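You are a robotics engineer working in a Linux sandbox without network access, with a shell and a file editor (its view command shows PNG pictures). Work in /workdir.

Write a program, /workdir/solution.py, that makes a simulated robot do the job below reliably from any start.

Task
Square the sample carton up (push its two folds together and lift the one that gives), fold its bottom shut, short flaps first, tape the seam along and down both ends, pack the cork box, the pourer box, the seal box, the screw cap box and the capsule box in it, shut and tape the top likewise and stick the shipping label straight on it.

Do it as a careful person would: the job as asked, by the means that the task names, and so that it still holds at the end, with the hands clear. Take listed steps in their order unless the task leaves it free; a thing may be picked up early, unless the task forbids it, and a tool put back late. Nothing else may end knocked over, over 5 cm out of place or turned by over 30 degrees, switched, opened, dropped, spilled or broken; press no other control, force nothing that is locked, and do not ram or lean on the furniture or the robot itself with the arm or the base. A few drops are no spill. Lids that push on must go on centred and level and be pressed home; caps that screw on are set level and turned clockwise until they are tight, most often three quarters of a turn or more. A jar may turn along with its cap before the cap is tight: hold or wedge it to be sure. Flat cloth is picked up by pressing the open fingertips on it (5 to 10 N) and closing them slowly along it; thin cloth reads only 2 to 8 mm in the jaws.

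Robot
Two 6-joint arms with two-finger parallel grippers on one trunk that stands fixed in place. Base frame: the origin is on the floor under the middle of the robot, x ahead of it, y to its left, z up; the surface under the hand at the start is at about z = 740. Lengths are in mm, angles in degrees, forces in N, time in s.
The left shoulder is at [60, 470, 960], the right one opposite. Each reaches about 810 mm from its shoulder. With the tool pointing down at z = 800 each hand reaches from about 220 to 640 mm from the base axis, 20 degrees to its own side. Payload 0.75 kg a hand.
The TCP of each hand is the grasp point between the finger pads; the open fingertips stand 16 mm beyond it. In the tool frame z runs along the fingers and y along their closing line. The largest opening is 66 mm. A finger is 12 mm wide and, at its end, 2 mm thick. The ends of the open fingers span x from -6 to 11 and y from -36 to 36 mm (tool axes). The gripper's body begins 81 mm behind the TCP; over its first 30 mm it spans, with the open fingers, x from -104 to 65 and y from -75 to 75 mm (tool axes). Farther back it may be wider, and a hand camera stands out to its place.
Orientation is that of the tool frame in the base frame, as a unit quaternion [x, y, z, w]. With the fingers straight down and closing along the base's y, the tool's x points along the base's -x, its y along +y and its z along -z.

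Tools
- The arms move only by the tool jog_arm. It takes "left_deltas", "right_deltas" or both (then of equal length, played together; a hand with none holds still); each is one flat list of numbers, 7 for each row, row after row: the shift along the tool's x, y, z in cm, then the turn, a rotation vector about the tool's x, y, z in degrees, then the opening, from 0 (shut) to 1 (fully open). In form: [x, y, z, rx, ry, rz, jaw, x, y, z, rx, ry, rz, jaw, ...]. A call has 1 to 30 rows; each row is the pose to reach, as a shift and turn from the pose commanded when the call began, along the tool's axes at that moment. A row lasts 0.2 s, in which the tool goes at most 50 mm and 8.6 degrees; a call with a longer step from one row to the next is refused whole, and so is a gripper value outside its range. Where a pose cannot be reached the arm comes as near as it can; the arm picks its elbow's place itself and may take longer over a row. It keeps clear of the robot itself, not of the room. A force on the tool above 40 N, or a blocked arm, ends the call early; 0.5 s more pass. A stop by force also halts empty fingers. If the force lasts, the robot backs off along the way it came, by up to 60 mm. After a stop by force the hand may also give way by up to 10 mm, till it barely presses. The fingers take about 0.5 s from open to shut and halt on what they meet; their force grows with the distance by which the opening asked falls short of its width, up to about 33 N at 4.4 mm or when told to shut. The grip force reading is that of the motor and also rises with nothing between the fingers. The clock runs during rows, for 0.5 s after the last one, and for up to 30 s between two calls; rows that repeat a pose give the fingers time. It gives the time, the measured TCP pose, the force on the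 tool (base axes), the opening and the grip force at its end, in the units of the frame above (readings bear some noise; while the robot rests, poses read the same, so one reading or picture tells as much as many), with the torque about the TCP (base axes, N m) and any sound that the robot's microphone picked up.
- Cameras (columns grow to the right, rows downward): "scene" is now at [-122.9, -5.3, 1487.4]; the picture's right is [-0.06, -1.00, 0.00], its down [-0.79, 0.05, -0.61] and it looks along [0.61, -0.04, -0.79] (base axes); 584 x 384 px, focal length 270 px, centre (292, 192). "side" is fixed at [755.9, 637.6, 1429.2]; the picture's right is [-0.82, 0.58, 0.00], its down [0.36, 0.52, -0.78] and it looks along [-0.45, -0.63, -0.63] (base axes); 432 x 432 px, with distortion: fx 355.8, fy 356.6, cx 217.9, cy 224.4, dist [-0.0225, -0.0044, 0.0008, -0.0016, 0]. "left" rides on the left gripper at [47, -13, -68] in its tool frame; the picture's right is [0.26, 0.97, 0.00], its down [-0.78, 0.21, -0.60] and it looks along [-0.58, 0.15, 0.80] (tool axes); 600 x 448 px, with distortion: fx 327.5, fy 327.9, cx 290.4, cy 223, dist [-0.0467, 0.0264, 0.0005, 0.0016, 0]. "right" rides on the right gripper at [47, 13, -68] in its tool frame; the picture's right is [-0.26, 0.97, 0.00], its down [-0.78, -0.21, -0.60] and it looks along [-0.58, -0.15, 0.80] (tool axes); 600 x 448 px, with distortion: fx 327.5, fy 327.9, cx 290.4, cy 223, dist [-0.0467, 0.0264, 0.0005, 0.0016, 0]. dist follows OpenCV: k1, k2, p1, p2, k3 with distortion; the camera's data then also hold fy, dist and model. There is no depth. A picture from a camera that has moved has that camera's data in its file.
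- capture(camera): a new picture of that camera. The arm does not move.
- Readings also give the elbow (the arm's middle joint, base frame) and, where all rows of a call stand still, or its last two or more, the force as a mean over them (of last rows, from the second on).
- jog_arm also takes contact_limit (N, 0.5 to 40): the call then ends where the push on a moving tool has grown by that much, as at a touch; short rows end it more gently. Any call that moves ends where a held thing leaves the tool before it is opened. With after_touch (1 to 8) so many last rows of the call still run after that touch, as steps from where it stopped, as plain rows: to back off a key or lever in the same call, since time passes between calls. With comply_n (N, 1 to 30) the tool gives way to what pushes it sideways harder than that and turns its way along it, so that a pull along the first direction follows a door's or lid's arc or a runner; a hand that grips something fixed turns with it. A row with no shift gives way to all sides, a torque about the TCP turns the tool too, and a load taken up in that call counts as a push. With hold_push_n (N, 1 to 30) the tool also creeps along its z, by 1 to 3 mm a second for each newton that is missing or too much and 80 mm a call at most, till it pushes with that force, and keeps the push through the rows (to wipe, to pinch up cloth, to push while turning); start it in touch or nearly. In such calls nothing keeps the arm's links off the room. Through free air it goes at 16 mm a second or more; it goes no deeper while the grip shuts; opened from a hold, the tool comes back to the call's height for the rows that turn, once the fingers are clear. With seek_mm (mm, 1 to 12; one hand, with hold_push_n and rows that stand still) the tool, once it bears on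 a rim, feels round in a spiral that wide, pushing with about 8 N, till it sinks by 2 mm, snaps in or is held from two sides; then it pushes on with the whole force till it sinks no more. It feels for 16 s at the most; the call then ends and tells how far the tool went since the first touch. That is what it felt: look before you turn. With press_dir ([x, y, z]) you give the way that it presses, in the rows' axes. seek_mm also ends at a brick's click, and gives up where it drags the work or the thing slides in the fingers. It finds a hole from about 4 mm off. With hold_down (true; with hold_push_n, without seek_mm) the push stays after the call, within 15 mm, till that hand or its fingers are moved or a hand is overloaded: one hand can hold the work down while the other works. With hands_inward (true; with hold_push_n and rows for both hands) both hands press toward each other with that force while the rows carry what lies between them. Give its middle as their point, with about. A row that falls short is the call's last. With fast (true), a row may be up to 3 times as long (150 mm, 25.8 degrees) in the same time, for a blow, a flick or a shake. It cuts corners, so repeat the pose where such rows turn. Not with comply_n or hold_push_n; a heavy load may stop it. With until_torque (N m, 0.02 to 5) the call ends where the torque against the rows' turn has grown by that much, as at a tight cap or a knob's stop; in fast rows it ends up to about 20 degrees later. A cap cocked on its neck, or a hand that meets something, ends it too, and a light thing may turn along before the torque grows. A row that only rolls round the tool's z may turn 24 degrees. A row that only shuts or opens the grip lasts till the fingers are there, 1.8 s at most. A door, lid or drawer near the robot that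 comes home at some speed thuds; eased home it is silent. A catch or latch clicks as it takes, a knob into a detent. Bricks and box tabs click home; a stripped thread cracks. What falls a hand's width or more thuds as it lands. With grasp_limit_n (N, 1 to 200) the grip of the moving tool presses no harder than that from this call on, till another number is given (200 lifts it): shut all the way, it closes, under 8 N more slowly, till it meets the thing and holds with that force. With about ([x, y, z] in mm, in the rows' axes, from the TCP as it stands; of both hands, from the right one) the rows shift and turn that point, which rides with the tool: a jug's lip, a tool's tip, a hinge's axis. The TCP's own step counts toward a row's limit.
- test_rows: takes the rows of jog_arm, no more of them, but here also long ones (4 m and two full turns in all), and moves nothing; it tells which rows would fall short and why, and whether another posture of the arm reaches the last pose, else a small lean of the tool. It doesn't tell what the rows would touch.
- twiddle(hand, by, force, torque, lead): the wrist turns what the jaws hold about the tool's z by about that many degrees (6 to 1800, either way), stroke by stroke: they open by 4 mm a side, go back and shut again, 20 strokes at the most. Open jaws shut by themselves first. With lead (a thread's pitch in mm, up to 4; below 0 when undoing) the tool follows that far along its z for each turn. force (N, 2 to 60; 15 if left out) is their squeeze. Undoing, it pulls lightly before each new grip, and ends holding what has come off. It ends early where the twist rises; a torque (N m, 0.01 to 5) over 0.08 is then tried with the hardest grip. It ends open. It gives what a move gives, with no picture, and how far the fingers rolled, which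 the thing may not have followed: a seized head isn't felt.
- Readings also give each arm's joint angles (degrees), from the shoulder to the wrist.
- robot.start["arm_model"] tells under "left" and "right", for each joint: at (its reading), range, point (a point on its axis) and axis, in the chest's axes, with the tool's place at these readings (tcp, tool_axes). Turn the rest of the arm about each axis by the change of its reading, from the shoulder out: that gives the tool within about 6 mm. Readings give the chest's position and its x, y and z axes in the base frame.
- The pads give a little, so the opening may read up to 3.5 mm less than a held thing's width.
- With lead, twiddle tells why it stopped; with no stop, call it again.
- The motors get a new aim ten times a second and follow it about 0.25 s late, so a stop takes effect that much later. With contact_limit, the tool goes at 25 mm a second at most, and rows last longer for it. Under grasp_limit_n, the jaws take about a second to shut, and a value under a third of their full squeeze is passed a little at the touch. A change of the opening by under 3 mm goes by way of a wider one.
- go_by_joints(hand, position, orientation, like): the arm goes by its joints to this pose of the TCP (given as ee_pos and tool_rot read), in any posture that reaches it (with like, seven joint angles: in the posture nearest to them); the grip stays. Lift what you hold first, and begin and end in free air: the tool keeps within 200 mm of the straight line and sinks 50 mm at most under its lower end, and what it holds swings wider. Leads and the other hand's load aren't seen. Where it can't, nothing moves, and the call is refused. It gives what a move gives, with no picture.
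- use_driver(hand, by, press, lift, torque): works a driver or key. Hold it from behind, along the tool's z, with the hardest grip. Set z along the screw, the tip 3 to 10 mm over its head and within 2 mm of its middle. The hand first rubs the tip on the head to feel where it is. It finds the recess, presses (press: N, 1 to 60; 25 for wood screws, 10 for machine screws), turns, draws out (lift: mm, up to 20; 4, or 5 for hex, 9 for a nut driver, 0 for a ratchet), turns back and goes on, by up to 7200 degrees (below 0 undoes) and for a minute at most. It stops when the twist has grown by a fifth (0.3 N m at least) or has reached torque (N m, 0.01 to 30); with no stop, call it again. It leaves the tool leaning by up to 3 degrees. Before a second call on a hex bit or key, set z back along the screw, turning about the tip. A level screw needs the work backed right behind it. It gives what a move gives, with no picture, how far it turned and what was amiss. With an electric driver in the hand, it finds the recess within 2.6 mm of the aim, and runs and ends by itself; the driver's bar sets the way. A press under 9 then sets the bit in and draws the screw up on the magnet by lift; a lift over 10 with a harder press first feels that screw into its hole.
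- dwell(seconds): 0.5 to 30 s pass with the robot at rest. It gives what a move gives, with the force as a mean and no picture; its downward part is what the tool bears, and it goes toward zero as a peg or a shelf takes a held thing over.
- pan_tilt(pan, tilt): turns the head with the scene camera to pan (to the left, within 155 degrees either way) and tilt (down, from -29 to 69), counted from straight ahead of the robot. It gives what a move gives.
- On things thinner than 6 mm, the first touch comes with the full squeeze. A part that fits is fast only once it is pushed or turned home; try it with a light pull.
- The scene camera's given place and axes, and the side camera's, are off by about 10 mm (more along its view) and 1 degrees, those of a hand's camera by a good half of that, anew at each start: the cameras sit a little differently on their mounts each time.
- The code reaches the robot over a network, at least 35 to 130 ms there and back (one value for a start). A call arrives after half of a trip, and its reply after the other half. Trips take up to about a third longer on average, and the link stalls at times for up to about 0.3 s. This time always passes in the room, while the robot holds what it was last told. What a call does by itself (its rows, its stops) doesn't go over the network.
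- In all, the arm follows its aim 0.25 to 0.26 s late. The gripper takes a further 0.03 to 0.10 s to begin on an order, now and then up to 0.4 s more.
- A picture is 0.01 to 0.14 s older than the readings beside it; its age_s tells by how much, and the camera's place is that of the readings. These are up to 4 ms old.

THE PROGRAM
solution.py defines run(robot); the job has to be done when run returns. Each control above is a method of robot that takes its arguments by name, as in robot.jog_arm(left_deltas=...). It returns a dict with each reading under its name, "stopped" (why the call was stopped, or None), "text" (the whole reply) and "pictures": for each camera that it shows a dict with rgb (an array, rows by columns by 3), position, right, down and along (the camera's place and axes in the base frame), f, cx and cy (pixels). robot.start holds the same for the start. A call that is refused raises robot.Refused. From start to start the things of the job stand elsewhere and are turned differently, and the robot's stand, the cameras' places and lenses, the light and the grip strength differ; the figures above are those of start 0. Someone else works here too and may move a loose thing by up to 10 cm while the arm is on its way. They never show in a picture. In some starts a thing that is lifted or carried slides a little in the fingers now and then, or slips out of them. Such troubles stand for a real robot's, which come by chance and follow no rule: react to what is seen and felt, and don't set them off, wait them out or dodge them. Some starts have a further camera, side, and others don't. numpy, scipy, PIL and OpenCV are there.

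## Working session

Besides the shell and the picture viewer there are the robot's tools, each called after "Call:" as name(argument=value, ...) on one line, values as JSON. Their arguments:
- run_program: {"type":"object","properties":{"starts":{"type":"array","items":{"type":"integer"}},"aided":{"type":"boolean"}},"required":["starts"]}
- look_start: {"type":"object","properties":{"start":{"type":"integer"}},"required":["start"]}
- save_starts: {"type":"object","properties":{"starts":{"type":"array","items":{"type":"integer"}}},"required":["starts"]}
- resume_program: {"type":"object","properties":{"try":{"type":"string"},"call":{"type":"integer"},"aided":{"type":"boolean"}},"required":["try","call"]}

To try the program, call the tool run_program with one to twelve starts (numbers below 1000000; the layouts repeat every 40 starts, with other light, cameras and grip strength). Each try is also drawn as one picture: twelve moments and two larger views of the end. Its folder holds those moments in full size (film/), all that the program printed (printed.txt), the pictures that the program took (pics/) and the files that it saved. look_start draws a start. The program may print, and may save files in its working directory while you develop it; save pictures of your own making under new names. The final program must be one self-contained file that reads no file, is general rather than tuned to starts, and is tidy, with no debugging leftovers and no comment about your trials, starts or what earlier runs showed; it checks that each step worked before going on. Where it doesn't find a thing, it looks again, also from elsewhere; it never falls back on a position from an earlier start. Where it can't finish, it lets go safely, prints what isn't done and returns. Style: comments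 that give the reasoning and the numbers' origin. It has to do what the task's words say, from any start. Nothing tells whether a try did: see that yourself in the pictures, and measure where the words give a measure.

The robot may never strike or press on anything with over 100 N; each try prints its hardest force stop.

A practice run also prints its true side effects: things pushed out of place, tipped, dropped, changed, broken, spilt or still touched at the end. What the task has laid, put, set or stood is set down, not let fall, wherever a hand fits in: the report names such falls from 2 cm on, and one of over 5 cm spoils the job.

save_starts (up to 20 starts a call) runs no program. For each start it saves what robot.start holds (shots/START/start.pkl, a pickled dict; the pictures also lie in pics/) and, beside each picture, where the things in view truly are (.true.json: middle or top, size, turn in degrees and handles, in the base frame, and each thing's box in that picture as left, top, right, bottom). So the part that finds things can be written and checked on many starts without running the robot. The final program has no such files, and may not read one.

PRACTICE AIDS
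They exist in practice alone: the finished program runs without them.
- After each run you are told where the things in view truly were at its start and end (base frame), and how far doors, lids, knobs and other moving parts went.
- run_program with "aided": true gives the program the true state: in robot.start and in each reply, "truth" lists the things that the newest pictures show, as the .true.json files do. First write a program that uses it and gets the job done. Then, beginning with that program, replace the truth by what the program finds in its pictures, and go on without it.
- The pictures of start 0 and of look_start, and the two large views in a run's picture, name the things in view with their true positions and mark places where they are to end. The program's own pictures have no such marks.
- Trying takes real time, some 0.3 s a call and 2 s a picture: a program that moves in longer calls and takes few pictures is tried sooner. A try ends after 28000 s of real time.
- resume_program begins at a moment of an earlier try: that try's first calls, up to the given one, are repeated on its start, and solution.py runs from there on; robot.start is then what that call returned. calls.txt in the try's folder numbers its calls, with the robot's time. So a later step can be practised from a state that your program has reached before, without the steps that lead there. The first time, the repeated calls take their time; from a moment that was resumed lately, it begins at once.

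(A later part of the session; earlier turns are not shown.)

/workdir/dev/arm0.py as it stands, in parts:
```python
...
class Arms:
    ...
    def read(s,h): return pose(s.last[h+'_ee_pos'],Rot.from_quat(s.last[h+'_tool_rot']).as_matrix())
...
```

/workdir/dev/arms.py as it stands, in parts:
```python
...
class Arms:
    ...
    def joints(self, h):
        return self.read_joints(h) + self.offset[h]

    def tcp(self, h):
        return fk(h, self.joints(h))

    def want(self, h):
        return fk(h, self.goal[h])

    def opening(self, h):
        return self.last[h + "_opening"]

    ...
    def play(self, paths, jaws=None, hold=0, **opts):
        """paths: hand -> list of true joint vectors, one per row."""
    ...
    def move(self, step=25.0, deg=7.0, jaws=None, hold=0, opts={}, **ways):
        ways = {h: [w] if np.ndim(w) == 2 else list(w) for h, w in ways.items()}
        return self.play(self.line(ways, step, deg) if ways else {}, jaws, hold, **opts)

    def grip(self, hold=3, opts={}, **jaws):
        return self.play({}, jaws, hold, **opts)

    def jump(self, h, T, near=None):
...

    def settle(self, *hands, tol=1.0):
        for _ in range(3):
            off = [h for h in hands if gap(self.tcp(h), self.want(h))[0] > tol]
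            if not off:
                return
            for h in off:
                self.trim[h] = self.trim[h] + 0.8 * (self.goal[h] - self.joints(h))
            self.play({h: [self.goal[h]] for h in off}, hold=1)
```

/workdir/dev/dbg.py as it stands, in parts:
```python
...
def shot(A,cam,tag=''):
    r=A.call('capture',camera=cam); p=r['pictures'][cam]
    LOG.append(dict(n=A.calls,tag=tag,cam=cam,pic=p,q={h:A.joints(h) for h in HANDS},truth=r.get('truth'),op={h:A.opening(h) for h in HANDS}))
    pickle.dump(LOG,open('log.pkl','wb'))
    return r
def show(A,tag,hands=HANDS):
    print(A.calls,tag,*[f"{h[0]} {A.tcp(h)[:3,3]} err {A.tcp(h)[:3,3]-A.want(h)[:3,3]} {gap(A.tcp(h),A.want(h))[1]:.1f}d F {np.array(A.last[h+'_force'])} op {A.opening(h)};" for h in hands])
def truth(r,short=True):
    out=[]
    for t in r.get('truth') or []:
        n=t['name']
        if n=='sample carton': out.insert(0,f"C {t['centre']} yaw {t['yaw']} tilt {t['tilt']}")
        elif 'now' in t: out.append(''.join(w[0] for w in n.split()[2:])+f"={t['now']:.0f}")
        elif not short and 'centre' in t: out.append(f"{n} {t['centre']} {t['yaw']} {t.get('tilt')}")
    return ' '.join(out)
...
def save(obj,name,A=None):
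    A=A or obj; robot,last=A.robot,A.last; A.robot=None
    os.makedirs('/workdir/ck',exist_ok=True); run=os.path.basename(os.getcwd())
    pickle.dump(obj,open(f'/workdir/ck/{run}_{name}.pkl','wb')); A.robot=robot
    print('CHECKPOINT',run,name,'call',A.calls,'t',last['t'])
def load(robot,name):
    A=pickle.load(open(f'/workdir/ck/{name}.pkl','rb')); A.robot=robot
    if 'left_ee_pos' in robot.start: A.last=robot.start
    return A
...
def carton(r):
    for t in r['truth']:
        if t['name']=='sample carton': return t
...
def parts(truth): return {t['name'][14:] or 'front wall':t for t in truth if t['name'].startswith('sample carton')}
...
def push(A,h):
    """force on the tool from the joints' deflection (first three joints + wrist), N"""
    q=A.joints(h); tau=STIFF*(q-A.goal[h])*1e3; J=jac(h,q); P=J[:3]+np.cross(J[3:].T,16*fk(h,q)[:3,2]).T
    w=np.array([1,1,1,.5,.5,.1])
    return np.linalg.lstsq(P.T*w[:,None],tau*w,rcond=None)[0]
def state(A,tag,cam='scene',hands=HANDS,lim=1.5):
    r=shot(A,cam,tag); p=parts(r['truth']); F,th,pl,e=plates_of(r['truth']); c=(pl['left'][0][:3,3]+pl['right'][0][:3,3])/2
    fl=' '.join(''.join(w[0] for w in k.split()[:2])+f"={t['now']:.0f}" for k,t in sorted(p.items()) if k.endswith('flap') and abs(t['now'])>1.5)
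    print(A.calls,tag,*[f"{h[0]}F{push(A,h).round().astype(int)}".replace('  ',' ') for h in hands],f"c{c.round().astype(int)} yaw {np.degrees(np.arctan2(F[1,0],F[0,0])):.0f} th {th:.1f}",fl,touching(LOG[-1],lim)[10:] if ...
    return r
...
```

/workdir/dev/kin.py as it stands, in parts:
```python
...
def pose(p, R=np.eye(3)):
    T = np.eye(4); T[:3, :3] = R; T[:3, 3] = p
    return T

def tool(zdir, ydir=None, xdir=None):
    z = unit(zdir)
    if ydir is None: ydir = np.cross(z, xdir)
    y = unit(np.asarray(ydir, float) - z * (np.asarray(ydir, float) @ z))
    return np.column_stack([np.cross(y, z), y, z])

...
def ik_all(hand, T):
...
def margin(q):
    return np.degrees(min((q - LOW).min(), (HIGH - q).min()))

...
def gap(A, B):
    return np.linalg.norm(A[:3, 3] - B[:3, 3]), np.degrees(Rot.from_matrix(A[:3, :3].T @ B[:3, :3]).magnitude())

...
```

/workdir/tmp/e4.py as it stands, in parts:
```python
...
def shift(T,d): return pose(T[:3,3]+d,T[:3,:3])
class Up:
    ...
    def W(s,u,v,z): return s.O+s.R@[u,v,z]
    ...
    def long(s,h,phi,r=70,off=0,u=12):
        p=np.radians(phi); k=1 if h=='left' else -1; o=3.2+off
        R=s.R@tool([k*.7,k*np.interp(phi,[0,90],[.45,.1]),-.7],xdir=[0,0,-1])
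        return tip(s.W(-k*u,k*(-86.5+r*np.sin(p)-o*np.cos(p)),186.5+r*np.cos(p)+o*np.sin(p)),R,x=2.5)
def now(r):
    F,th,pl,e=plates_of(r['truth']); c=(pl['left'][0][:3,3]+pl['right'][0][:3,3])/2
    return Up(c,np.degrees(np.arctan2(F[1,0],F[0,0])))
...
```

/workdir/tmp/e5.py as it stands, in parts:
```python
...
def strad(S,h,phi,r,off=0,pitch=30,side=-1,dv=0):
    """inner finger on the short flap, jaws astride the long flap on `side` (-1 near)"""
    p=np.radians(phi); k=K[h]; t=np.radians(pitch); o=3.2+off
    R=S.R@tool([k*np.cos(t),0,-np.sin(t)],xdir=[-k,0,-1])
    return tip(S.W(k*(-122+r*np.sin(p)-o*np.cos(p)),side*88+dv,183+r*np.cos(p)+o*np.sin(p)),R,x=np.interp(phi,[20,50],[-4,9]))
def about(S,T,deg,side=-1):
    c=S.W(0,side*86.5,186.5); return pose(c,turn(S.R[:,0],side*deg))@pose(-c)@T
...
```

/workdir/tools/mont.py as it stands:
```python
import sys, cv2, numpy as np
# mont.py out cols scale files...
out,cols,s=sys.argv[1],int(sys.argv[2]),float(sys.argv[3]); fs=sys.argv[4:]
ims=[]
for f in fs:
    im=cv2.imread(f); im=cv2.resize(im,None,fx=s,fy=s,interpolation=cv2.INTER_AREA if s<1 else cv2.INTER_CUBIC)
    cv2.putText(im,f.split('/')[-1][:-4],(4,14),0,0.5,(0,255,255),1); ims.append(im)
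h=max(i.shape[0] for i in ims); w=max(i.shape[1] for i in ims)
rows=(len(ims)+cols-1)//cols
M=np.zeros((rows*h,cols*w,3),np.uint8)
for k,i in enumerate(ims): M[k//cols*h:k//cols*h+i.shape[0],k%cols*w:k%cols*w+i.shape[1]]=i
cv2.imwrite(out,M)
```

Call:
resume_program(try="024_start8", call=107, aided=true)

```text
start 8: the program ran to its end; ended at 172 s after 41 calls; force stops 0; side effects: sample carton front bottom is still touched; sample carton back bottom is still touched; picture: runs/025_start8/film.png
truly, at the start (base frame, mm): sample carton middle [445.0, -165.0, 742.0], turned -90.0 degrees; cork box middle [326.0, 32.0, 759.0], turned -162.0 degrees; sample carton inside top [400.0, -165.0, 828.0], turned -90.0 degrees; pourer box middle [420.0, 50.0, 760.0], turned -93.0 degrees; seal box middle [342.0, 160.0, 757.0], turned -141.0 degrees; screw cap box middle [372.0, 253.0, 758.0], turned -11.0 degrees; capsule box middle [498.0, 204.0, 760.0], turned -21.0 degrees; shipping label middle [605.0, 60.0, 815.0], turned -90.0 degrees; sample carton left bottom flap middle [355.0, -130.0, 749.0], turned to 0.0 degrees (shut 90.0, open 0.0); sample carton front bottom flap middle [351.0, -165.0, 742.0], turned to 0.0 degrees (shut 90.0, open 0.0); sample carton left wall middle [445.0, -130.0, 749.0], turned to 2.0 degrees (shut 90.0, open 0.0); sample carton left top flap middle [535.0, -130.0, 749.0], turned to 0.0 degrees (shut 90.0, open 0.0); sample carton back bottom flap middle [351.0, -335.0, 752.0], turned to 0.0 degrees (shut 90.0, open 0.0); sample carton front top flap middle [539.0, -165.0, 742.0], turned to 0.0 degrees (shut 90.0, open 0.0); sample carton back wall middle [445.0, -335.0, 752.0], turned to 178.0 degrees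 (shut 90.0, open 0.0); sample carton right bottom flap middle [355.0, -370.0, 745.0], turned to -0.0 degrees (shut 90.0, open 0.0)
truly, at the end (base frame, mm): sample carton middle [343.0, -114.0, 875.0], turned -107.0 degrees; cork box middle [323.0, 39.0, 759.0], turned -165.0 degrees; sample carton inside top [427.0, -139.0, 919.0], turned -107.0 degrees; pourer box middle [422.0, 68.0, 760.0], turned -90.0 degrees; seal box middle [342.0, 160.0, 757.0], turned -141.0 degrees; screw cap box middle [372.0, 253.0, 758.0], turned -11.0 degrees; capsule box middle [498.0, 204.0, 760.0], turned -21.0 degrees; shipping label middle [605.0, 60.0, 815.0], turned -90.0 degrees; sample carton left bottom flap middle [452.0, -61.0, 921.0], turned to 89.2 degrees (shut 90.0, open 0.0); sample carton front bottom flap middle [376.0, -124.0, 953.0], turned to 49.6 degrees (shut 90.0, open 0.0); sample carton back bottom flap middle [473.0, -146.0, 940.0], turned to 68.7 degrees (shut 90.0, open 0.0); sample carton left wall middle [462.0, -19.0, 874.0], turned to 92.1 degrees (shut 90.0, open 0.0); sample carton right bottom flap middle [404.0, -211.0, 922.0], turned to 88.8 degrees (shut 90.0, open 0.0); sample carton back wall middle [511.0, -158.0, 872.0], turned to 87.9 degrees (shut 90.0, open 0.0); sample carton right wall middle [392.0, -253.0, 874.0], turned to 92.1 degrees (shut 90.0, open 0.0); sample carton left top flap middle [460.0, -18.0, 784.0], turned to -0.7 degrees (shut 90.0, open 0.0)
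truly, parts that move: sample carton left bottom flap turns from 90 (shut) to 0 (open) degrees: 0 at the start, 0 to 93.3 on the way, 89.2 at the end; sample carton front bottom flap turns from 90 (shut) to 0 (open) degrees: 0 at the start, -0.1 to 50.8 on the way, 49.6 at the end; sample carton left wall turns from 90 (shut) to 0 (open) degrees: 2 at the start, 2 to 92.1 on the way, 92.1 at the end; sample carton left top flap turns from 90 (shut) to 0 (open) degrees: 0 at the start, -0.7 to 0 on the way, -0.7 at the end; sample carton back bottom flap turns from 90 (shut) to 0 (open) degrees: 0 at the start, 0 to 90.3 on the way, 68.7 at the end; sample carton front top flap turns from 90 (shut) to 0 (open) degrees: 0 at the start, 0 to 3.5 on the way, 3.5 at the end; sample carton back wall turns from 90 (shut) to 0 (open) degrees: 178 at the start, 87.9 to 178 on the way, 87.9 at the end; sample carton right bottom flap turns from 90 (shut) to 0 (open) degrees: -0 at the start, -0 to 101.2 on the way, 88.8 at the end
110 right off lF[0 2 2] rF[1 1 0] c[ 398 -119  876] yaw -94 th 88.1 fb=40 ft=2 lb=88 rb=84 l:front 1 @[ 9 -1 16]; l:front bottom -1 @[-4 -3 16]; l:left 1 @[ 22  24 -35]; l:left bottom -1 @[ 20  20 -25]
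113 8 lF[-1 3 2] rF[ 0 -1 0] c[ 395 -120  876] yaw -95 th 88.1 bb=4 fb=40 ft=2 lb=88 rb=84 
115 20 lF[-2 2 2] rF[-1 -5 1] c[ 389 -123  876] yaw -96 th 88.2 bb=7 fb=40 ft=4 lb=88 rb=84 
117 35 lF[-4 2 3] rF[ 0 -8 3] c[ 383 -125  876] yaw -97 th 88.5 bb=12 fb=40 lb=88 rb=85 
119 50 lF[-4 2 3] rF[ 2 -8 4] c[ 380 -126  876] yaw -98 th 88.9 bb=19 fb=40 lb=88 rb=85 
121 65 lF[-5 2 3] rF[ 0 -9 6] c[ 378 -126  876] yaw -98 th 89.6 bb=32 fb=40 lb=88 rb=86 
123 80 lF[-5 2 3] rF[ 0 -9 6] c[ 377 -126  876] yaw -99 th 90.3 bb=53 fb=40 lb=88 rb=87 
125 92 lF[-5 3 3] rF[-1 -5 7] c[ 377 -126  876] yaw -99 th 90.3 bb=79 fb=40 lb=89 rb=89 
127 100 lF[-5 3 3] rF[-2 -2 6] c[ 379 -126  876] yaw -99 th 90.0 bb=90 fb=40 lb=90 rb=90 
129 pin lF[-4 3 3] rF[-2 -1 8] c[ 380 -126  875] yaw -99 th 89.8 bb=90 fb=40 lb=90 rb=90 l:front 1 @[ 9 -2 16]; l:front bottom -2 @[ 20  -2 -25]; l:left 1 @[ 22  24 -35]; l:left bottom -1 @[ 20  20 -25]; r:front bottom -0 @[  0  76 -68]; r:back bottom 1 @[ 9  2 16]
CHECKPOINT 025_start8 pin call 129 t 152.7
131 open lF[-5 5 4] rF[-3 -3 8] c[ 384 -126  876] yaw -99 th 89.8 bb=90 fb=27 lb=91 rb=90 l:front bottom -1 @[-15  -8 -15]; l:left -1 @[ 22  31 -35]; l:left bottom -1 @[11  8 10]; r:back bottom 1 @[ 9  2 16]
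133 out lF[ 1 -2 -1] rF[-3 -3 8] c[ 393 -123  876] yaw -102 th 89.7 bb=90 fb=20 lb=90 rb=90 r:back bottom 1 @[ 9  2 16]
137 35 lF[-4 5 1] rF[-4 -3 9] c[ 393 -123  876] yaw -102 th 89.7 bb=90 fb=27 lb=90 rb=90 
139 55 lF[0 0 2] rF[-4 -3 9] c[ 394 -124  876] yaw -102 th 89.7 bb=90 fb=43 lb=90 rb=90 
141 75 lF[-4 4 3] rF[-4 -4 9] c[ 402 -125  875] yaw -102 th 89.7 bb=90 fb=51 lb=90 rb=90 
143 92 lF[-5 3 4] rF[-4 -4 8] c[ 414 -128  874] yaw -102 th 89.7 bb=90 fb=49 lb=90 rb=90 
145 hold lF[-9 8 7] rF[-3 -7 8] c[ 425 -134  873] yaw -106 th 92.1 bb=90 fb=50 lb=90 rb=90 rt=3 l:front bottom -1 @[  9 -35  16]; r:back bottom 1 @[ 9  0 16]
147 free lF[-6 4 6] rF[-4 -2 2] c[ 427 -136  873] yaw -107 th 92.1 bb=69 fb=50 lb=89 rb=89 l:front bottom -2 @[  9 -35  16]; l:back bottom -1 @[15 44 -5]
CHECKPOINT 025_start8 end call 148 t 171.3
```

```bash
cd /workdir
cat > solution.py <<'E'
import sys; sys.path[:0]=['/workdir/dev','/workdir/tmp']
from e5 import *
def both(S,phi,op,u=-70,pitch=50,off=0):
    p=np.radians(phi); t=np.radians(pitch); r=(86.5-op/2+3.2*np.cos(p))/np.sin(p)
    R=S.R@tool([np.cos(t),0,-np.sin(t)],xdir=[-1,0,-1])
    return tip(S.W(u,0,186.5+r*np.cos(p)+3.2*np.sin(p)+off),R,x=9)
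def run(robot):
    A=load(robot,'025_start8_pin'); A.calls=129
    S=Up((380,-126),-99)
    A.move(right=[S.long('right',65,u=50),S.long('right',40,u=50,off=15)],step=10); state(A,'r off')
    A.grip(left=.25); W=A.want('left'); A.move(left=shift(W,-90*W[:3,2]),step=12); r=state(A,'out'); S=now(r)
    A.move(left=[S.long('left',15,off=15,u=170),S.long('left',15,off=8)],right=[S.long('right',40,u=30,off=15),S.long('right',45,off=8)],jaws={'left':0})
    for a,b in ((30,55),(45,62),(60,72),(80,85),(100,100),(108,108)):
        A.move(step=5,left=S.long('left',a),right=S.long('right',b)); r=state(A,a,lim=0)
    S=now(r)
    A.move(step=10,**{h:[S.long(h,70),S.long(h,40,off=15)] for h in HANDS}); r=state(A,'off'); S=now(r)
    A.move(right=shift(A.want('right'),[0,-200,40]),left=shift(A.want('left'),[0,0,50]),jaws={'left':1,'right':1})
    A.move(left=[both(S,45,66,off=30),both(S,47,66,off=3)]); state(A,'above')
    save(A,'above')
    for a,op,f in ((60,54,3),(75,44,7),(90,40,13),(90,40,18)):
        A.load['left']=(-f,np.array([9,0,16.])); A.move(left=both(S,a,op),jaws={'left':op/66},step=5); state(A,a,hands=['left'],lim=0)
    save(A,'held')
    G=pose([474,-606,769],rz(np.radians(10))); R=G[:3,:3]@tool([0,0,-1],ydir=[0,1,0])
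    T=pose((G@[-48,-18,0,1])[:3],R)
    A.jump('right',shift(T,[0,0,150])); A.settle('right'); shot(A,'right'); A.move(right=shift(T,[0,0,40])); A.settle('right'); shot(A,'right')
    A.move(right=T,step=10); A.grip(right=0,hold=5); show(A,'grip',['right']); shot(A,'right')
    save(A,'gun')
    for z in (10,30,60,120):
        A.move(right=shift(T,[0,0,z]),step=8); r=shot(A,'right'); print(z,push(A,'right'),A.opening('right'),[ (t['centre'],t['yaw'],t['tilt']) for t in r['truth'] if 'gun' in t['name']],A.tcp('right')[:3,3])
    shot(A,'side'); save(A,'end')
E
```

```text
(no output)
```

Call:
resume_program(try="025_start8", call=129, aided=true)

```text
start 8: the program crashed; ended at 179 s after 21 calls; force stops 0; side effects: none; picture: runs/026_start8/film.png
truly, at the start (base frame, mm): sample carton middle [445.0, -165.0, 742.0], turned -90.0 degrees; cork box middle [326.0, 32.0, 759.0], turned -162.0 degrees; sample carton inside top [400.0, -165.0, 828.0], turned -90.0 degrees; pourer box middle [420.0, 50.0, 760.0], turned -93.0 degrees; seal box middle [342.0, 160.0, 757.0], turned -141.0 degrees; screw cap box middle [372.0, 253.0, 758.0], turned -11.0 degrees; capsule box middle [498.0, 204.0, 760.0], turned -21.0 degrees; shipping label middle [605.0, 60.0, 815.0], turned -90.0 degrees; sample carton left bottom flap middle [355.0, -130.0, 749.0], turned to 0.0 degrees (shut 90.0, open 0.0); sample carton front bottom flap middle [351.0, -165.0, 742.0], turned to 0.0 degrees (shut 90.0, open 0.0); sample carton left wall middle [445.0, -130.0, 749.0], turned to 2.0 degrees (shut 90.0, open 0.0); sample carton left top flap middle [535.0, -130.0, 749.0], turned to 0.0 degrees (shut 90.0, open 0.0); sample carton back bottom flap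 middle [351.0, -335.0, 752.0], turned to 0.0 degrees (shut 90.0, open 0.0); sample carton front top flap middle [539.0, -165.0, 742.0], turned to 0.0 degrees (shut 90.0, open 0.0); sample carton back wall middle [445.0, -335.0, 752.0], turned to 178.0 degrees (shut 90.0, open 0.0); sample carton right bottom flap middle [355.0, -370.0, 745.0], turned to -0.0 degrees (shut 90.0, open 0.0)
truly, at the end (base frame, mm): sample carton middle [308.0, -92.0, 876.0], turned -110.0 degrees; cork box middle [322.0, 53.0, 759.0], turned -155.0 degrees; pourer box middle [424.0, 74.0, 760.0], turned -90.0 degrees; seal box middle [342.0, 160.0, 757.0], turned -141.0 degrees; screw cap box middle [372.0, 253.0, 758.0], turned -11.0 degrees; capsule box middle [498.0, 204.0, 760.0], turned -21.0 degrees; shipping label middle [605.0, 60.0, 815.0], turned -90.0 degrees; sample carton front bottom flap middle [338.0, -103.0, 956.0], turned to 48.3 degrees (shut 90.0, open 0.0); sample carton left bottom flap middle [417.0, -48.0, 925.0], turned to 87.4 degrees (shut 90.0, open 0.0); sample carton back bottom flap middle [440.0, -140.0, 955.0], turned to 50.0 degrees (shut 90.0, open 0.0); sample carton right bottom flap middle [362.0, -196.0, 925.0], turned to 87.2 degrees (shut 90.0, open 0.0); sample carton left wall middle [432.0, -8.0, 876.0], turned to 90.0 degrees (shut 90.0, open 0.0); sample carton right wall middle [347.0, -236.0, 876.0], turned to 90.0 degrees (shut 90.0, open 0.0); sample carton back wall middle [471.0, -152.0, 876.0], turned to 90.0 degrees (shut 90.0, open 0.0); sample carton front top flap middle [308.0, -92.0, 783.0], turned to 0.4 degrees (shut 90.0, open 0.0); sample carton left top flap middle [432.0, -8.0, 787.0], turned to 0.1 degrees (shut 90.0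, open 0.0)
truly, parts that move: sample carton left bottom flap turns from 90 (shut) to 0 (open) degrees: 0 at the start, 0 to 90.4 on the way, 87.4 at the end; sample carton front bottom flap turns from 90 (shut) to 0 (open) degrees: 0 at the start, 0 to 90.3 on the way, 48.3 at the end; sample carton left wall turns from 90 (shut) to 0 (open) degrees: 2 at the start, 2 to 90.7 on the way, 90 at the end; sample carton left top flap turns from 90 (shut) to 0 (open) degrees: 0 at the start, 0 to 0.1 on the way, 0.1 at the end; sample carton back bottom flap turns from 90 (shut) to 0 (open) degrees: 0 at the start, 0 to 90.3 on the way, 50 at the end; sample carton front top flap turns from 90 (shut) to 0 (open) degrees: 0 at the start, -1.1 to 5.7 on the way, 0.4 at the end; sample carton back wall turns from 90 (shut) to 0 (open) degrees: 178 at the start, 89.3 to 178 on the way, 90 at the end; sample carton right bottom flap turns from 90 (shut) to 0 (open) degrees: -0 at the start, -0 to 101.2 on the way, 87.2 at the end
131 r off lF[-4 4 3] rF[-4 -3 1] c[ 381 -126  876] yaw -99 th 89.6 bb=49 fb=40 lb=88 rb=88 l:front 0 @[ 9 -1 16]; l:front bottom -2 @[-4 -3 16]; l:left 1 @[ 22  24 -35]; l:left bottom -1 @[ 20  20 -25]
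134 out lF[-1 2 0] rF[-3 -3 1] c[ 390 -104  876] yaw -111 th 90.7 bb=46 fb=20 lb=88 rb=86 l:front bottom -0 @[-6 -9 10]
137 30 lF[-2 1 1] rF[ 0 -1 1] c[ 383 -113  876] yaw -109 th 90.6 bb=54 fb=26 lb=88 rb=87 
139 45 lF[-2 0 1] rF[ 0 -2 1] c[ 389 -115  876] yaw -110 th 90.6 bb=64 bt=4 fb=34 lb=89 rb=88 
141 60 lF[-5 2 2] rF[ 1 -3 1] c[ 391 -116  876] yaw -110 th 90.7 bb=74 bt=5 fb=45 lb=89 rb=89 
143 80 lF[-5 3 3] rF[ 1 -3 2] c[ 391 -116  876] yaw -110 th 90.7 bb=84 bt=5 fb=69 lb=90 rb=89 
145 100 lF[0 0 3] rF[-1 -2 6] c[ 390 -116  875] yaw -110 th 90.7 bb=90 bt=4 fb=90 lb=90 rb=90 
147 108 lF[ 1 -1 4] rF[-4 -4 10] c[ 390 -116  875] yaw -110 th 90.7 bb=90 bt=4 fb=90 lb=90 rb=90 
149 off lF[ 1 -2 0] rF[-2 -2 1] c[ 389 -122  876] yaw -110 th 90.0 bb=50 bt=2 fb=48 lb=87 rb=87 
Traceback (most recent call last):
  File "solution.py", line 18, in run
    A.move(left=[both(S,45,66,off=30),both(S,47,66,off=3)]); state(A,'above')
    ~~~~~~^^^^^^^^^^^^^^^^^^^^^^^^^^^^^^^^^^^^^^^^^^^^^^^^^
  File "/workdir/dev/arms.py", line 126, in move
    return self.play(self.line(ways, step, deg) if ways else {}, jaws, hold, **opts)
                     ~~~~~~~~~^^^^^^^^^^^^^^^^^
  File "/workdir/dev/arms.py", line 118, in line
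    raise Stuck(f"the {h} hand cannot reach {T[:3, 3].round()} {np.degrees(q[h]).round()}")
arms.Stuck: the left hand cannot reach [ 415.  -53. 1033.] [-47.  43.  38. -35.  76.  59.]
```

```bash
cd /workdir; python3 - <<'E'
s=open('solution.py').read()
a=s.index("    A=load"); b=s.index("    A.move(right=shift(A.want('right'),[0,-200,40])")
s=s[:a]+"    A=load(robot,'025_start8_pin'); A.calls=149\n    for h in HANDS: A.goal[h]=A.joints(h); A.jaw[h]=0\n    for h in HANDS: A.jump(h,shift(A.tcp(h),[0,0,10]),A.goal[h])\n    S=now(state(A,'go'))\n"+s[b:]
s=s.replace("pitch=50","pitch=38").replace("left=shift(A.want('left'),[0,0,50])","left=shift(A.want('left'),[0,30,40])")
open('solution.py','w').write(s)
E
```

```text
(no output)
```

Call:
resume_program(try="026_start8", call=149, aided=true)

```text
start 8: the program ran to its end; ended at 208 s after 36 calls; force stops 1, the hardest at 40 N; side effects: sample carton back bottom is still touched; sample carton front bottom is still touched; carton gun is still touched; picture: runs/027_start8/film.png
truly, at the start (base frame, mm): sample carton middle [445.0, -165.0, 742.0], turned -90.0 degrees; cork box middle [326.0, 32.0, 759.0], turned -162.0 degrees; sample carton inside top [400.0, -165.0, 828.0], turned -90.0 degrees; pourer box middle [420.0, 50.0, 760.0], turned -93.0 degrees; seal box middle [342.0, 160.0, 757.0], turned -141.0 degrees; screw cap box middle [372.0, 253.0, 758.0], turned -11.0 degrees; capsule box middle [498.0, 204.0, 760.0], turned -21.0 degrees; shipping label middle [605.0, 60.0, 815.0], turned -90.0 degrees; sample carton left bottom flap middle [355.0, -130.0, 749.0], turned to 0.0 degrees (shut 90.0, open 0.0); sample carton front bottom flap middle [351.0, -165.0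, 742.0], turned to 0.0 degrees (shut 90.0, open 0.0); sample carton left wall middle [445.0, -130.0, 749.0], turned to 2.0 degrees (shut 90.0, open 0.0); sample carton left top flap middle [535.0, -130.0, 749.0], turned to 0.0 degrees (shut 90.0, open 0.0); sample carton back bottom flap middle [351.0, -335.0, 752.0], turned to 0.0 degrees (shut 90.0, open 0.0); sample carton front top flap middle [539.0, -165.0, 742.0], turned to 0.0 degrees (shut 90.0, open 0.0); sample carton back wall middle [445.0, -335.0, 752.0], turned to 178.0 degrees (shut 90.0, open 0.0); sample carton right bottom flap middle [355.0, -370.0, 745.0], turned to -0.0 degrees (shut 90.0, open 0.0)
truly, at the end (base frame, mm): sample carton middle [307.0, -91.0, 876.0], turned -110.0 degrees; cork box middle [322.0, 53.0, 759.0], turned -155.0 degrees; sample carton inside top [389.0, -121.0, 921.0], turned -110.0 degrees; pourer box middle [424.0, 74.0, 760.0], turned -90.0 degrees; seal box middle [342.0, 160.0, 757.0], turned -141.0 degrees; screw cap box middle [372.0, 253.0, 758.0], turned -11.0 degrees; capsule box middle [498.0, 204.0, 760.0], turned -21.0 degrees; shipping label middle [605.0, 60.0, 815.0], turned -90.0 degrees; sample carton left bottom flap middle [416.0, -48.0, 923.0], turned to 90.0 degrees (shut 90.0, open 0.0); sample carton left wall middle [431.0, -7.0, 876.0], turned to 89.9 degrees (shut 90.0, open 0.0); red tape gun middle [469.0, -607.0, 851.0], turned 9.0 degrees; sample carton back bottom flap middle [430.0, -137.0, 928.0], turned to 89.1 degrees (shut 90.0, open 0.0); sample carton front bottom flap middle [348.0, -106.0, 927.0], turned to 90.3 degrees (shut 90.0, open 0.0); sample carton back wall middle [470.0, -152.0, 876.0], turned to 90.1 degrees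 (shut 90.0, open 0.0); sample carton right bottom flap middle [362.0, -195.0, 923.0], turned to 90.0 degrees (shut 90.0, open 0.0); sample carton front top flap middle [308.0, -92.0, 783.0], turned to 0.9 degrees (shut 90.0, open 0.0)
truly, parts that move: sample carton left bottom flap turns from 90 (shut) to 0 (open) degrees: 0 at the start, 0 to 90.4 on the way, 90 at the end; sample carton front bottom flap turns from 90 (shut) to 0 (open) degrees: 0 at the start, 0 to 90.3 on the way, 90.3 at the end; sample carton left wall turns from 90 (shut) to 0 (open) degrees: 2 at the start, 2 to 90.7 on the way, 89.9 at the end; sample carton left top flap turns from 90 (shut) to 0 (open) degrees: 0 at the start, 0 to 0 on the way, 0 at the end; sample carton back bottom flap turns from 90 (shut) to 0 (open) degrees: 0 at the start, 0 to 90.3 on the way, 89.1 at the end; sample carton front top flap turns from 90 (shut) to 0 (open) degrees: 0 at the start, -1.1 to 3 on the way, 0.9 at the end; sample carton back wall turns from 90 (shut) to 0 (open) degrees: 178 at the start, 89.3 to 178 on the way, 90.1 at the end; sample carton right bottom flap turns from 90 (shut) to 0 (open) degrees: -0 at the start, -0 to 90 on the way, 90 at the end
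152 go lF[0 1 0] rF[0 0 0] c[ 390 -122  876] yaw -110 th 90.0 bb=50 bt=2 fb=48 lb=87 rb=87 
155 above lF[-7 12 5] rF[-1 0 0] c[ 389 -122  876] yaw -110 th 90.0 bb=50 fb=48 lb=87 rb=87 
CHECKPOINT 027_start8 above call 155 t 182.2
157 60 lF[-6 10 1] c[ 389 -122  876] yaw -110 th 89.9 bb=63 fb=60 lb=88 rb=88 
159 75 lF[-4 7 -2] c[ 389 -121  875] yaw -110 th 89.9 bb=89 fb=87 lb=90 rb=90 
call 160 stopped in row 4 (left hand): the force on the tool passed its limit at 40 N (the readings are from after the stop); the commanded pose is now the measured one []
161 90 lF[0 0 0] c[ 389 -121  875] yaw -110 th 89.9 bb=90 fb=89 lb=90 rb=90 
163 90 lF[ 9 -14 -2] c[ 389 -121  875] yaw -110 th 89.9 bb=89 fb=90 lb=90 rb=90 
CHECKPOINT 027_start8 held call 163 t 187.8
175 grip r [ 431.2 -634.   769.7] err [ 1.3 -1.9  0.7] 0.3d F [ 1.1 -1.3  5.2] op 21.7;
CHECKPOINT 027_start8 gun call 176 t 201.2
10 [ 2.  -1.8 -4.4] 21.7 [([471.0, -606.0, 773.0], 10.0, 2)] [ 428.1 -633.3  775.5]
30 [ 2.2 -1.8 -4.5] 21.7 [([472.0, -607.0, 788.0], 10.0, 7)] [ 428.5 -633.8  795.4]
60 [ 1.2 -1.4 -3.2] 22.0 [([472.0, -605.0, 809.0], 10.0, 16)] [ 428.1 -632.5  825.6]
120 [ 4.3 -2.  -4.7] 21.7 [([469.0, -607.0, 851.0], 9.0, 37)] [ 430.1 -633.4  885.9]
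CHECKPOINT 027_start8 end call 185 t 207.8
```

```bash
cd /workdir; ls runs/027_start8/pics | tail -22 | grep png | tr '\n' ' '; P=runs/027_start8/pics; python3 tools/mont.py tmp/a.png 3 0.9 $(ls $P/*_right.png | tail -7 | sed -n '1p;2p;3p;5p;7p') $(ls $P/*_side.png | tail -1)
```

```text
199_scene.png 201_scene.png 203_scene.png 208_right.png 213_right.png 217_right.png 219_right.png 221_right.png 223_right.png 225_right.png 226_side.png 
```

View /workdir/tmp/a.png

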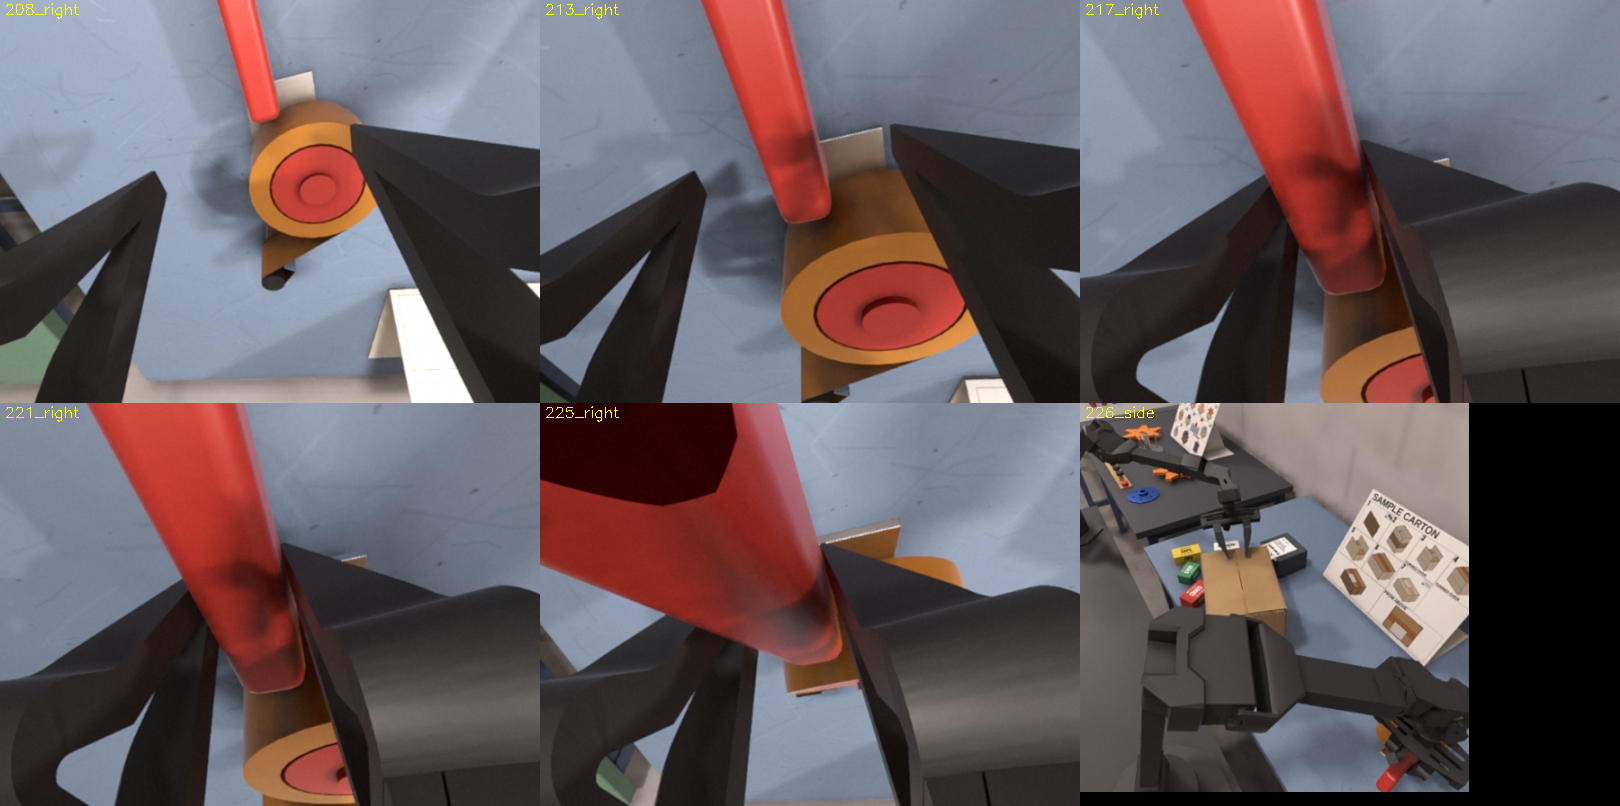

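```bash
cd /workdir
cat > tmp/e6.py <<'E'
from e5 import *
def lng(S,h,side,phi,r=70,off=0,u=0,d=None):
    """closed tip on the long flap `side` (+1 far); d = tool direction in the carton frame"""
    p=np.radians(phi); o=3.2+off
    R=S.R@tool(d,xdir=[0,0,-1])
    return tip(S.W(u,side*(86.5-r*np.sin(p)+o*np.cos(p)),186.5+r*np.cos(p)+o*np.sin(p)),R,x=2.5)
def both(S,phi,op,u=-70,pitch=50,off=0):
    p=np.radians(phi); t=np.radians(pitch); r=(86.5-op/2+3.2*np.cos(p))/np.sin(p)
    R=S.R@tool([np.cos(t),0,-np.sin(t)],xdir=[-1,0,-1])
    return tip(S.W(u,0,186.5+r*np.cos(p)+3.2*np.sin(p)+off),R,x=9)
def moved(S,S2,T): return pose(S2.O,S2.R)@np.linalg.inv(pose(S.O,S.R))@T
def grasp(beta=57,a=-50,c=0):
    b=np.radians(beta); return pose([a,18,c],tool([np.cos(b),0,np.sin(b)],ydir=[0,-1,0]))
def lying(p,yaw): return pose(p,rz(np.radians(yaw))@np.diag([1,-1,-1]))
def work(S,u,z,psi,v=0):
    s=np.radians(psi); t=-S.R[:,0]; a=-np.cos(s)*UP+np.sin(s)*t; b=np.cos(s)*t+np.sin(s)*UP
    return pose(S.W(u,v,z)-142*a-50*b,np.column_stack([a,b,np.cross(a,b)]))
def reach(h,T):
    w=np.linalg.norm(T[:3,3]-HAND*T[:3,2]-SHOULDER[h])
    return round(w),[np.degrees(q).round().astype(int).tolist() for q in ik_all(h,T) if margin(q)>0]
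if __name__=='__main__':
    S=Up((405,-121),-94); T=strad(S,'left',100,46,pitch=38,side=1)
    print(reach('left',T),reach('left',about(S,T,46,1)))
    for c,y in (((400,-165),-94),((400,-165),-55),((390,-120),-15)): print(reach('left',moved(S,Up(c,y),about(S,T,20,1))))
    for a in (0,90): print('near',reach('right',lng(S,'right',-1,a,u=20,d=[-.7,.45,-.7])))
    S=Up((390,-120),-15)
    for a in (20,90): print('sym',reach('left',lng(S,'left',1,a,u=-10,d=[.25,-.75,-.6])),reach('right',lng(S,'right',-1,a,u=10,d=[.25,.75,-.6])))
    print('both',reach('left',both(S,47,66,pitch=45)),reach('left',both(S,90,40,pitch=45)))
    print('side',reach('left',lng(S,'left',1,90,r=30,u=30,d=[.2,-.7,-.7])))
    g=grasp(); print('gun',reach('right',lying([474,-606,769],10)@g))
    for u,z,psi in ((160,125,5),(137,200,5),(20,202,0),(-125,202,-40),(-137,125,-55),(-137,125,-30)): print(u,z,psi,reach('right',work(S,u,z,psi)@g),(work(S,u,z,psi)@g)[:3,3])
E
cd tmp; python3 e6.py
```

```text
(582, [[-38, 53, 43, -49, 59, 73], [-38, 53, 43, 131, -59, -107]]) (502, [[-45, 38, 79, -93, 18, 155], [-45, 38, 79, 87, -18, -25]])
(571, [[-45, 50, 50, -46, 40, 85], [-45, 50, 50, 134, -40, -95]])
(485, [[-60, 32, 85, 58, 19, -43], [-60, 32, 85, -122, -19, 137]])
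(506, [[-77, 36, 78, 60, 67, -78], [-77, 36, 78, -120, -67, 102]])
near (312, [[53, -14, 129, 2, 15, -2]])
near (323, [[41, 2, 127, 78, 10, -85], [41, 2, 127, -102, -10, 95]])
sym (510, [[-47, 27, 77, -49, 42, 67], [-47, 27, 77, 131, -42, -113]]) (316, [[32, -10, 128, 59, 23, -73], [32, -10, 128, -121, -23, 107]])
sym (520, [[-52, 37, 73, -53, 35, 70], [-52, 37, 73, 127, -35, -110]]) (323, [[38, 4, 127, 96, 15, -108], [38, 4, 127, -84, -15, 72]])
both (576, [[-77, 43, 47, 41, 71, -70], [-77, 43, 47, -139, -71, 110]]) (563, [[-77, 44, 55, 44, 64, -76], [-77, 44, 55, -136, -64, 104]])
side (551, [[-46, 42, 60, -41, 48, 62], [-46, 42, 60, 139, -48, -118]])
gun (318, [[-35, 26, 128, 86, 23, -125], [-35, 26, 128, -94, -23, 55]])
160 125 5 (553, [[15, 33, 60, 55, 66, 108], [15, 33, 60, -125, -66, -72]]) [ 591.5 -174.  1053.5]
137 200 5 (567, [[16, 29, 53, 51, 72, 119], [16, 29, 53, -129, -72, -61]]) [ 569.3 -168.  1128.5]
20 202 0 (473, [[27, 4, 88, 50, 54, 114], [27, 4, 88, -130, -54, -66]]) [ 440.2 -133.5 1134. ]
-125 202 -40 (352, [[89, -16, 120, -67, 36, -145], [89, -16, 120, 113, -36, 35]]) [ 173.7  -62.  1109.6]
-137 125 -55 (308, [[103, 1, 130, -98, 53, -112], [103, 1, 130, 82, -53, 68]]) [ 123.5  -48.6 1001.3]
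-137 125 -30 (315, [[82, -14, 129, -75, 23, -128], [82, -14, 129, 105, -23, 52]]) [ 191.7  -66.9 1047.3]
```

```bash
cd /workdir; cat >> tmp/e6.py <<'E'
def gun_truth(A,r):
    for t in r['truth']:
        if 'gun' in t['name']:
            T=A.tcp('right'); G=T@np.linalg.inv(grasp())
            return f"gun off(a,b,c) {((np.array(t['centre'])-G[:3,3])@G[:3,:3]).round()} tilt {t['tilt']} op {A.opening('right')} F {push(A,'right').round()}"
    return 'no gun'
E
cat > solution.py <<'E'
import sys; sys.path[:0]=['/workdir/dev','/workdir/tmp']
from e6 import *
def run(robot):
    A=load(robot,'027_start8_held'); A.calls=163
    g=grasp(); T=lying([474,-606,769],10)@g
    A.jump('right',shift(T,-90*T[:3,2]),np.radians([-35,26,128,-94,-23,55])); A.settle('right')
    A.move(right=T,step=12); A.settle('right'); A.grip(right=0,hold=5); print(gun_truth(A,shot(A,'right')))
    for z in (15,40,120):
        A.move(right=shift(T,[0,0,z]),step=8); print(z,gun_truth(A,shot(A,'right')),A.tcp('right')[:3,3]-A.want('right')[:3,3],np.degrees(A.joints('right')-A.goal['right']))
    A.load['right']=(4.,(np.linalg.inv(g)@[20,0,0,1])[:3])
    A.move(right=shift(T,[0,0,280])); print(gun_truth(A,shot(A,'scene')),np.degrees(A.joints('right')-A.goal['right']))
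    S=Up((389,-121),-110); W=work(S,230,200,10)@g; print(reach('right',W),np.degrees(A.goal['right']))
    A.jump('right',W,np.radians([30,0,100,115,-60,60])); print(gun_truth(A,shot(A,'scene')),np.degrees(A.joints('right')-A.goal['right'])); shot(A,'side'); shot(A,'left'); shot(A,'right')
    save(A,'up')
E
```

```text
(no output)
```

Call:
resume_program(try="027_start8", call=163, aided=true)

```text
start 8: the program crashed; ended at 205 s after 14 calls; force stops 1, the hardest at 40 N; side effects: sample carton back bottom is still touched; sample carton front bottom is still touched; carton gun is still touched; picture: runs/028_start8/film.png
truly, at the start (base frame, mm): sample carton middle [445.0, -165.0, 742.0], turned -90.0 degrees; cork box middle [326.0, 32.0, 759.0], turned -162.0 degrees; sample carton inside top [400.0, -165.0, 828.0], turned -90.0 degrees; pourer box middle [420.0, 50.0, 760.0], turned -93.0 degrees; seal box middle [342.0, 160.0, 757.0], turned -141.0 degrees; screw cap box middle [372.0, 253.0, 758.0], turned -11.0 degrees; capsule box middle [498.0, 204.0, 760.0], turned -21.0 degrees; shipping label middle [605.0, 60.0, 815.0], turned -90.0 degrees; sample carton left bottom flap middle [355.0, -130.0, 749.0], turned to 0.0 degrees (shut 90.0, open 0.0); sample carton front bottom flap middle [351.0, -165.0, 742.0], turned to 0.0 degrees (shut 90.0, open 0.0); sample carton left wall middle [445.0, -130.0, 749.0], turned to 2.0 degrees (shut 90.0, open 0.0); sample carton left top flap middle [535.0, -130.0, 749.0], turned to 0.0 degrees (shut 90.0, open 0.0); sample carton back bottom flap middle [351.0, -335.0, 752.0], turned to 0.0 degrees (shut 90.0, open 0.0); sample carton front top flap middle [539.0, -165.0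, 742.0], turned to 0.0 degrees (shut 90.0, open 0.0); sample carton back wall middle [445.0, -335.0, 752.0], turned to 178.0 degrees (shut 90.0, open 0.0); sample carton right bottom flap middle [355.0, -370.0, 745.0], turned to -0.0 degrees (shut 90.0, open 0.0)
truly, at the end (base frame, mm): sample carton middle [307.0, -91.0, 876.0], turned -110.0 degrees; cork box middle [322.0, 53.0, 759.0], turned -155.0 degrees; sample carton inside top [389.0, -121.0, 921.0], turned -110.0 degrees; pourer box middle [424.0, 74.0, 760.0], turned -90.0 degrees; seal box middle [342.0, 160.0, 757.0], turned -141.0 degrees; screw cap box middle [372.0, 253.0, 758.0], turned -11.0 degrees; capsule box middle [498.0, 204.0, 760.0], turned -21.0 degrees; shipping label middle [605.0, 60.0, 815.0], turned -90.0 degrees; red tape gun middle [479.0, -604.0, 1057.0], turned 9.0 degrees; sample carton back bottom flap middle [430.0, -137.0, 928.0], turned to 89.1 degrees (shut 90.0, open 0.0); sample carton front bottom flap middle [348.0, -106.0, 927.0], turned to 90.3 degrees (shut 90.0, open 0.0); sample carton back wall middle [470.0, -152.0, 876.0], turned to 90.1 degrees (shut 90.0, open 0.0); sample carton right bottom flap middle [362.0, -195.0, 923.0], turned to 90.0 degrees (shut 90.0, open 0.0); sample carton left top flap middle [431.0, -7.0, 786.0], turned to 0.1 degrees (shut 90.0, open 0.0); sample carton back top flap middle [469.0, -151.0, 783.0], turned to 1.3 degrees (shut 90.0, open 0.0); sample carton front top flap middle [308.0, -92.0, 783.0], turned to 0.9 degrees (shut 90.0, open 0.0)
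truly, parts that move: sample carton left bottom flap turns from 90 (shut) to 0 (open) degrees: 0 at the start, 0 to 90 on the way, 90 at the end; sample carton front bottom flap turns from 90 (shut) to 0 (open) degrees: 0 at the start, 0 to 90.3 on the way, 90.3 at the end; sample carton left wall turns from 90 (shut) to 0 (open) degrees: 2 at the start, 2 to 2 on the way, 2 at the end; sample carton left top flap turns from 90 (shut) to 0 (open) degrees: 0 at the start, 0 to 0.1 on the way, 0.1 at the end; sample carton back bottom flap turns from 90 (shut) to 0 (open) degrees: 0 at the start, 0 to 89.6 on the way, 89.1 at the end; sample carton front top flap turns from 90 (shut) to 0 (open) degrees: 0 at the start, 0 to 1 on the way, 0.9 at the end; sample carton back wall turns from 90 (shut) to 0 (open) degrees: 178 at the start, 90 to 178 on the way, 90.1 at the end; sample carton right bottom flap turns from 90 (shut) to 0 (open) degrees: -0 at the start, -0 to 90 on the way, 90 at the end
gun off(a,b,c) [-0. -1.  0.] tilt 0 op 21.7 F [ 1.  0. -1.]
15 gun off(a,b,c) [-0. -1.  3.] tilt 3 op 21.7 F [ 3. -0. -4.] [-0.5  0.5 -3.5] [ 0.2  0.5 -0.1 -0.2  0.4  0.1]
40 gun off(a,b,c) [ 1. -2.  7.] tilt 9 op 21.7 F [ 2. -0. -4.] [-3.2  2.8 -5.8] [ 0.2  0.6  0.2 -0.9  0.1  0.7]
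120 gun off(a,b,c) [ 0. -2.  7.] tilt 9 op 21.7 F [ 1. -1. -4.] [-2.8  1.1 -6.2] [-0.   0.6  0.4 -0.2  0.1 -0.4]
gun off(a,b,c) [ 1. -2.  7.] tilt 6 op 21.7 F [1. 1. 4.] [ 0.4 -0.8 -1.1  0.   0.4  0.6]
(300, [[60, -45, 132, -56, 78, -90], [60, -45, 132, 124, -78, 90]]) [ -34.8   -7.2  106.5 -153.4  -58.9  125.7]
Traceback (most recent call last):
  File "solution.py", line 13, in run
    A.jump('right',W,np.radians([30,0,100,115,-60,60])); print(gun_truth(A,shot(A,'scene')),np.degrees(A.joints('right')-A.goal['right'])); shot(A,'side'); shot(A,'left'); shot(A,'right')
    ~~~~~~^^^^^^^^^^^^^^^^^^^^^^^^^^^^^^^^^^^^^^^^^^^^^
  File "/workdir/dev/arms.py", line 137, in jump
    self.call("go_by_joints", hand=h, position=C[:3, 3].tolist(), like=angles_of(h, q - self.offset[h]),
    ~~~~~~~~~^^^^^^^^^^^^^^^^^^^^^^^^^^^^^^^^^^^^^^^^^^^^^^^^^^^^^^^^^^^^^^^^^^^^^^^^^^^^^^^^^^^^^^^^^^^
  File "/workdir/dev/arms.py", line 30, in call
    reply = getattr(self.robot, name)(**kw)
Refused: it found no way there; nothing moved
```

```bash
cd /workdir; python3 - <<'E'
s=open('dev/arms.py').read()
s=s.replace('''    def settle(self''','''    def swing(self, h, T):
        q0 = self.goal[h]
        q = min((q for q in ik_all(h, T) if margin(q) > 0), key=lambda q: q[4] * q0[4] < 0)
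        n = int(np.ceil(max(np.degrees(np.abs(q - q0)).max() / 5, gap(self.want(h), T)[0] / 30, 1)))
        return self.play({h: list(np.linspace(q0, q, n + 1)[1:])})

    def settle(self''')
open('dev/arms.py','w').write(s)
E
cat > solution.py <<'E'
import sys; sys.path[:0]=['/workdir/dev','/workdir/tmp']
from e6 import *
def tp(A,tag,cams=('scene',)):
    for c in cams: r=shot(A,c,tag)
    p=parts(r['truth']); 
    print(A.calls,tag,gun_truth(A,r),(A.tcp('right')[:3,3]-A.want('right')[:3,3]).round(),f"{gap(A.tcp('right'),A.want('right'))[1]:.1f}d",truth(r)[:42],[t for t in r['truth'] if 'tape' in t['name'] and 'gun' not in t['name']])
def run(robot):
    A=load(robot,'027_start8_held'); A.calls=163
    g=grasp(55); T=lying([474,-606,769],10)@g
    A.jump('right',shift(T,-90*T[:3,2]),np.radians([-35,26,128,86,23,-125])); A.settle('right')
    A.move(right=T,step=12); A.settle('right'); A.grip(right=0,hold=5); A.trim['right']*=0
    A.load['right']=(3.,(np.linalg.inv(g)@[20,0,0,1])[:3])
    A.move(right=[shift(T,[0,0,40]),shift(T,[0,0,280])],step=15)
    g=grasp(51); S=Up((389,-121),-110)
    A.swing('right',work(S,230,200,10)@g); tp(A,'up',('left','right','side','scene'))
    A.move(right=work(S,165,130,8)@g); A.settle('right'); tp(A,'pre',('side','scene'))
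    save(A,'pre')
    for u,z,psi in ((135,130,5),(120,130,5),(120,160,5),(122,185,5),(110,197,5),(90,192,5),(50,192,5)):
        s=A.move(right=work(S,u,z,psi)@g,step=5); tp(A,(u,z),('side','scene'))
        if s: break
    save(A,'end')
E
sed -i 's/G=T@np.linalg.inv(grasp())/G=T@np.linalg.inv(grasp(51))/' tmp/e6.py
```

```text
(no output)
```

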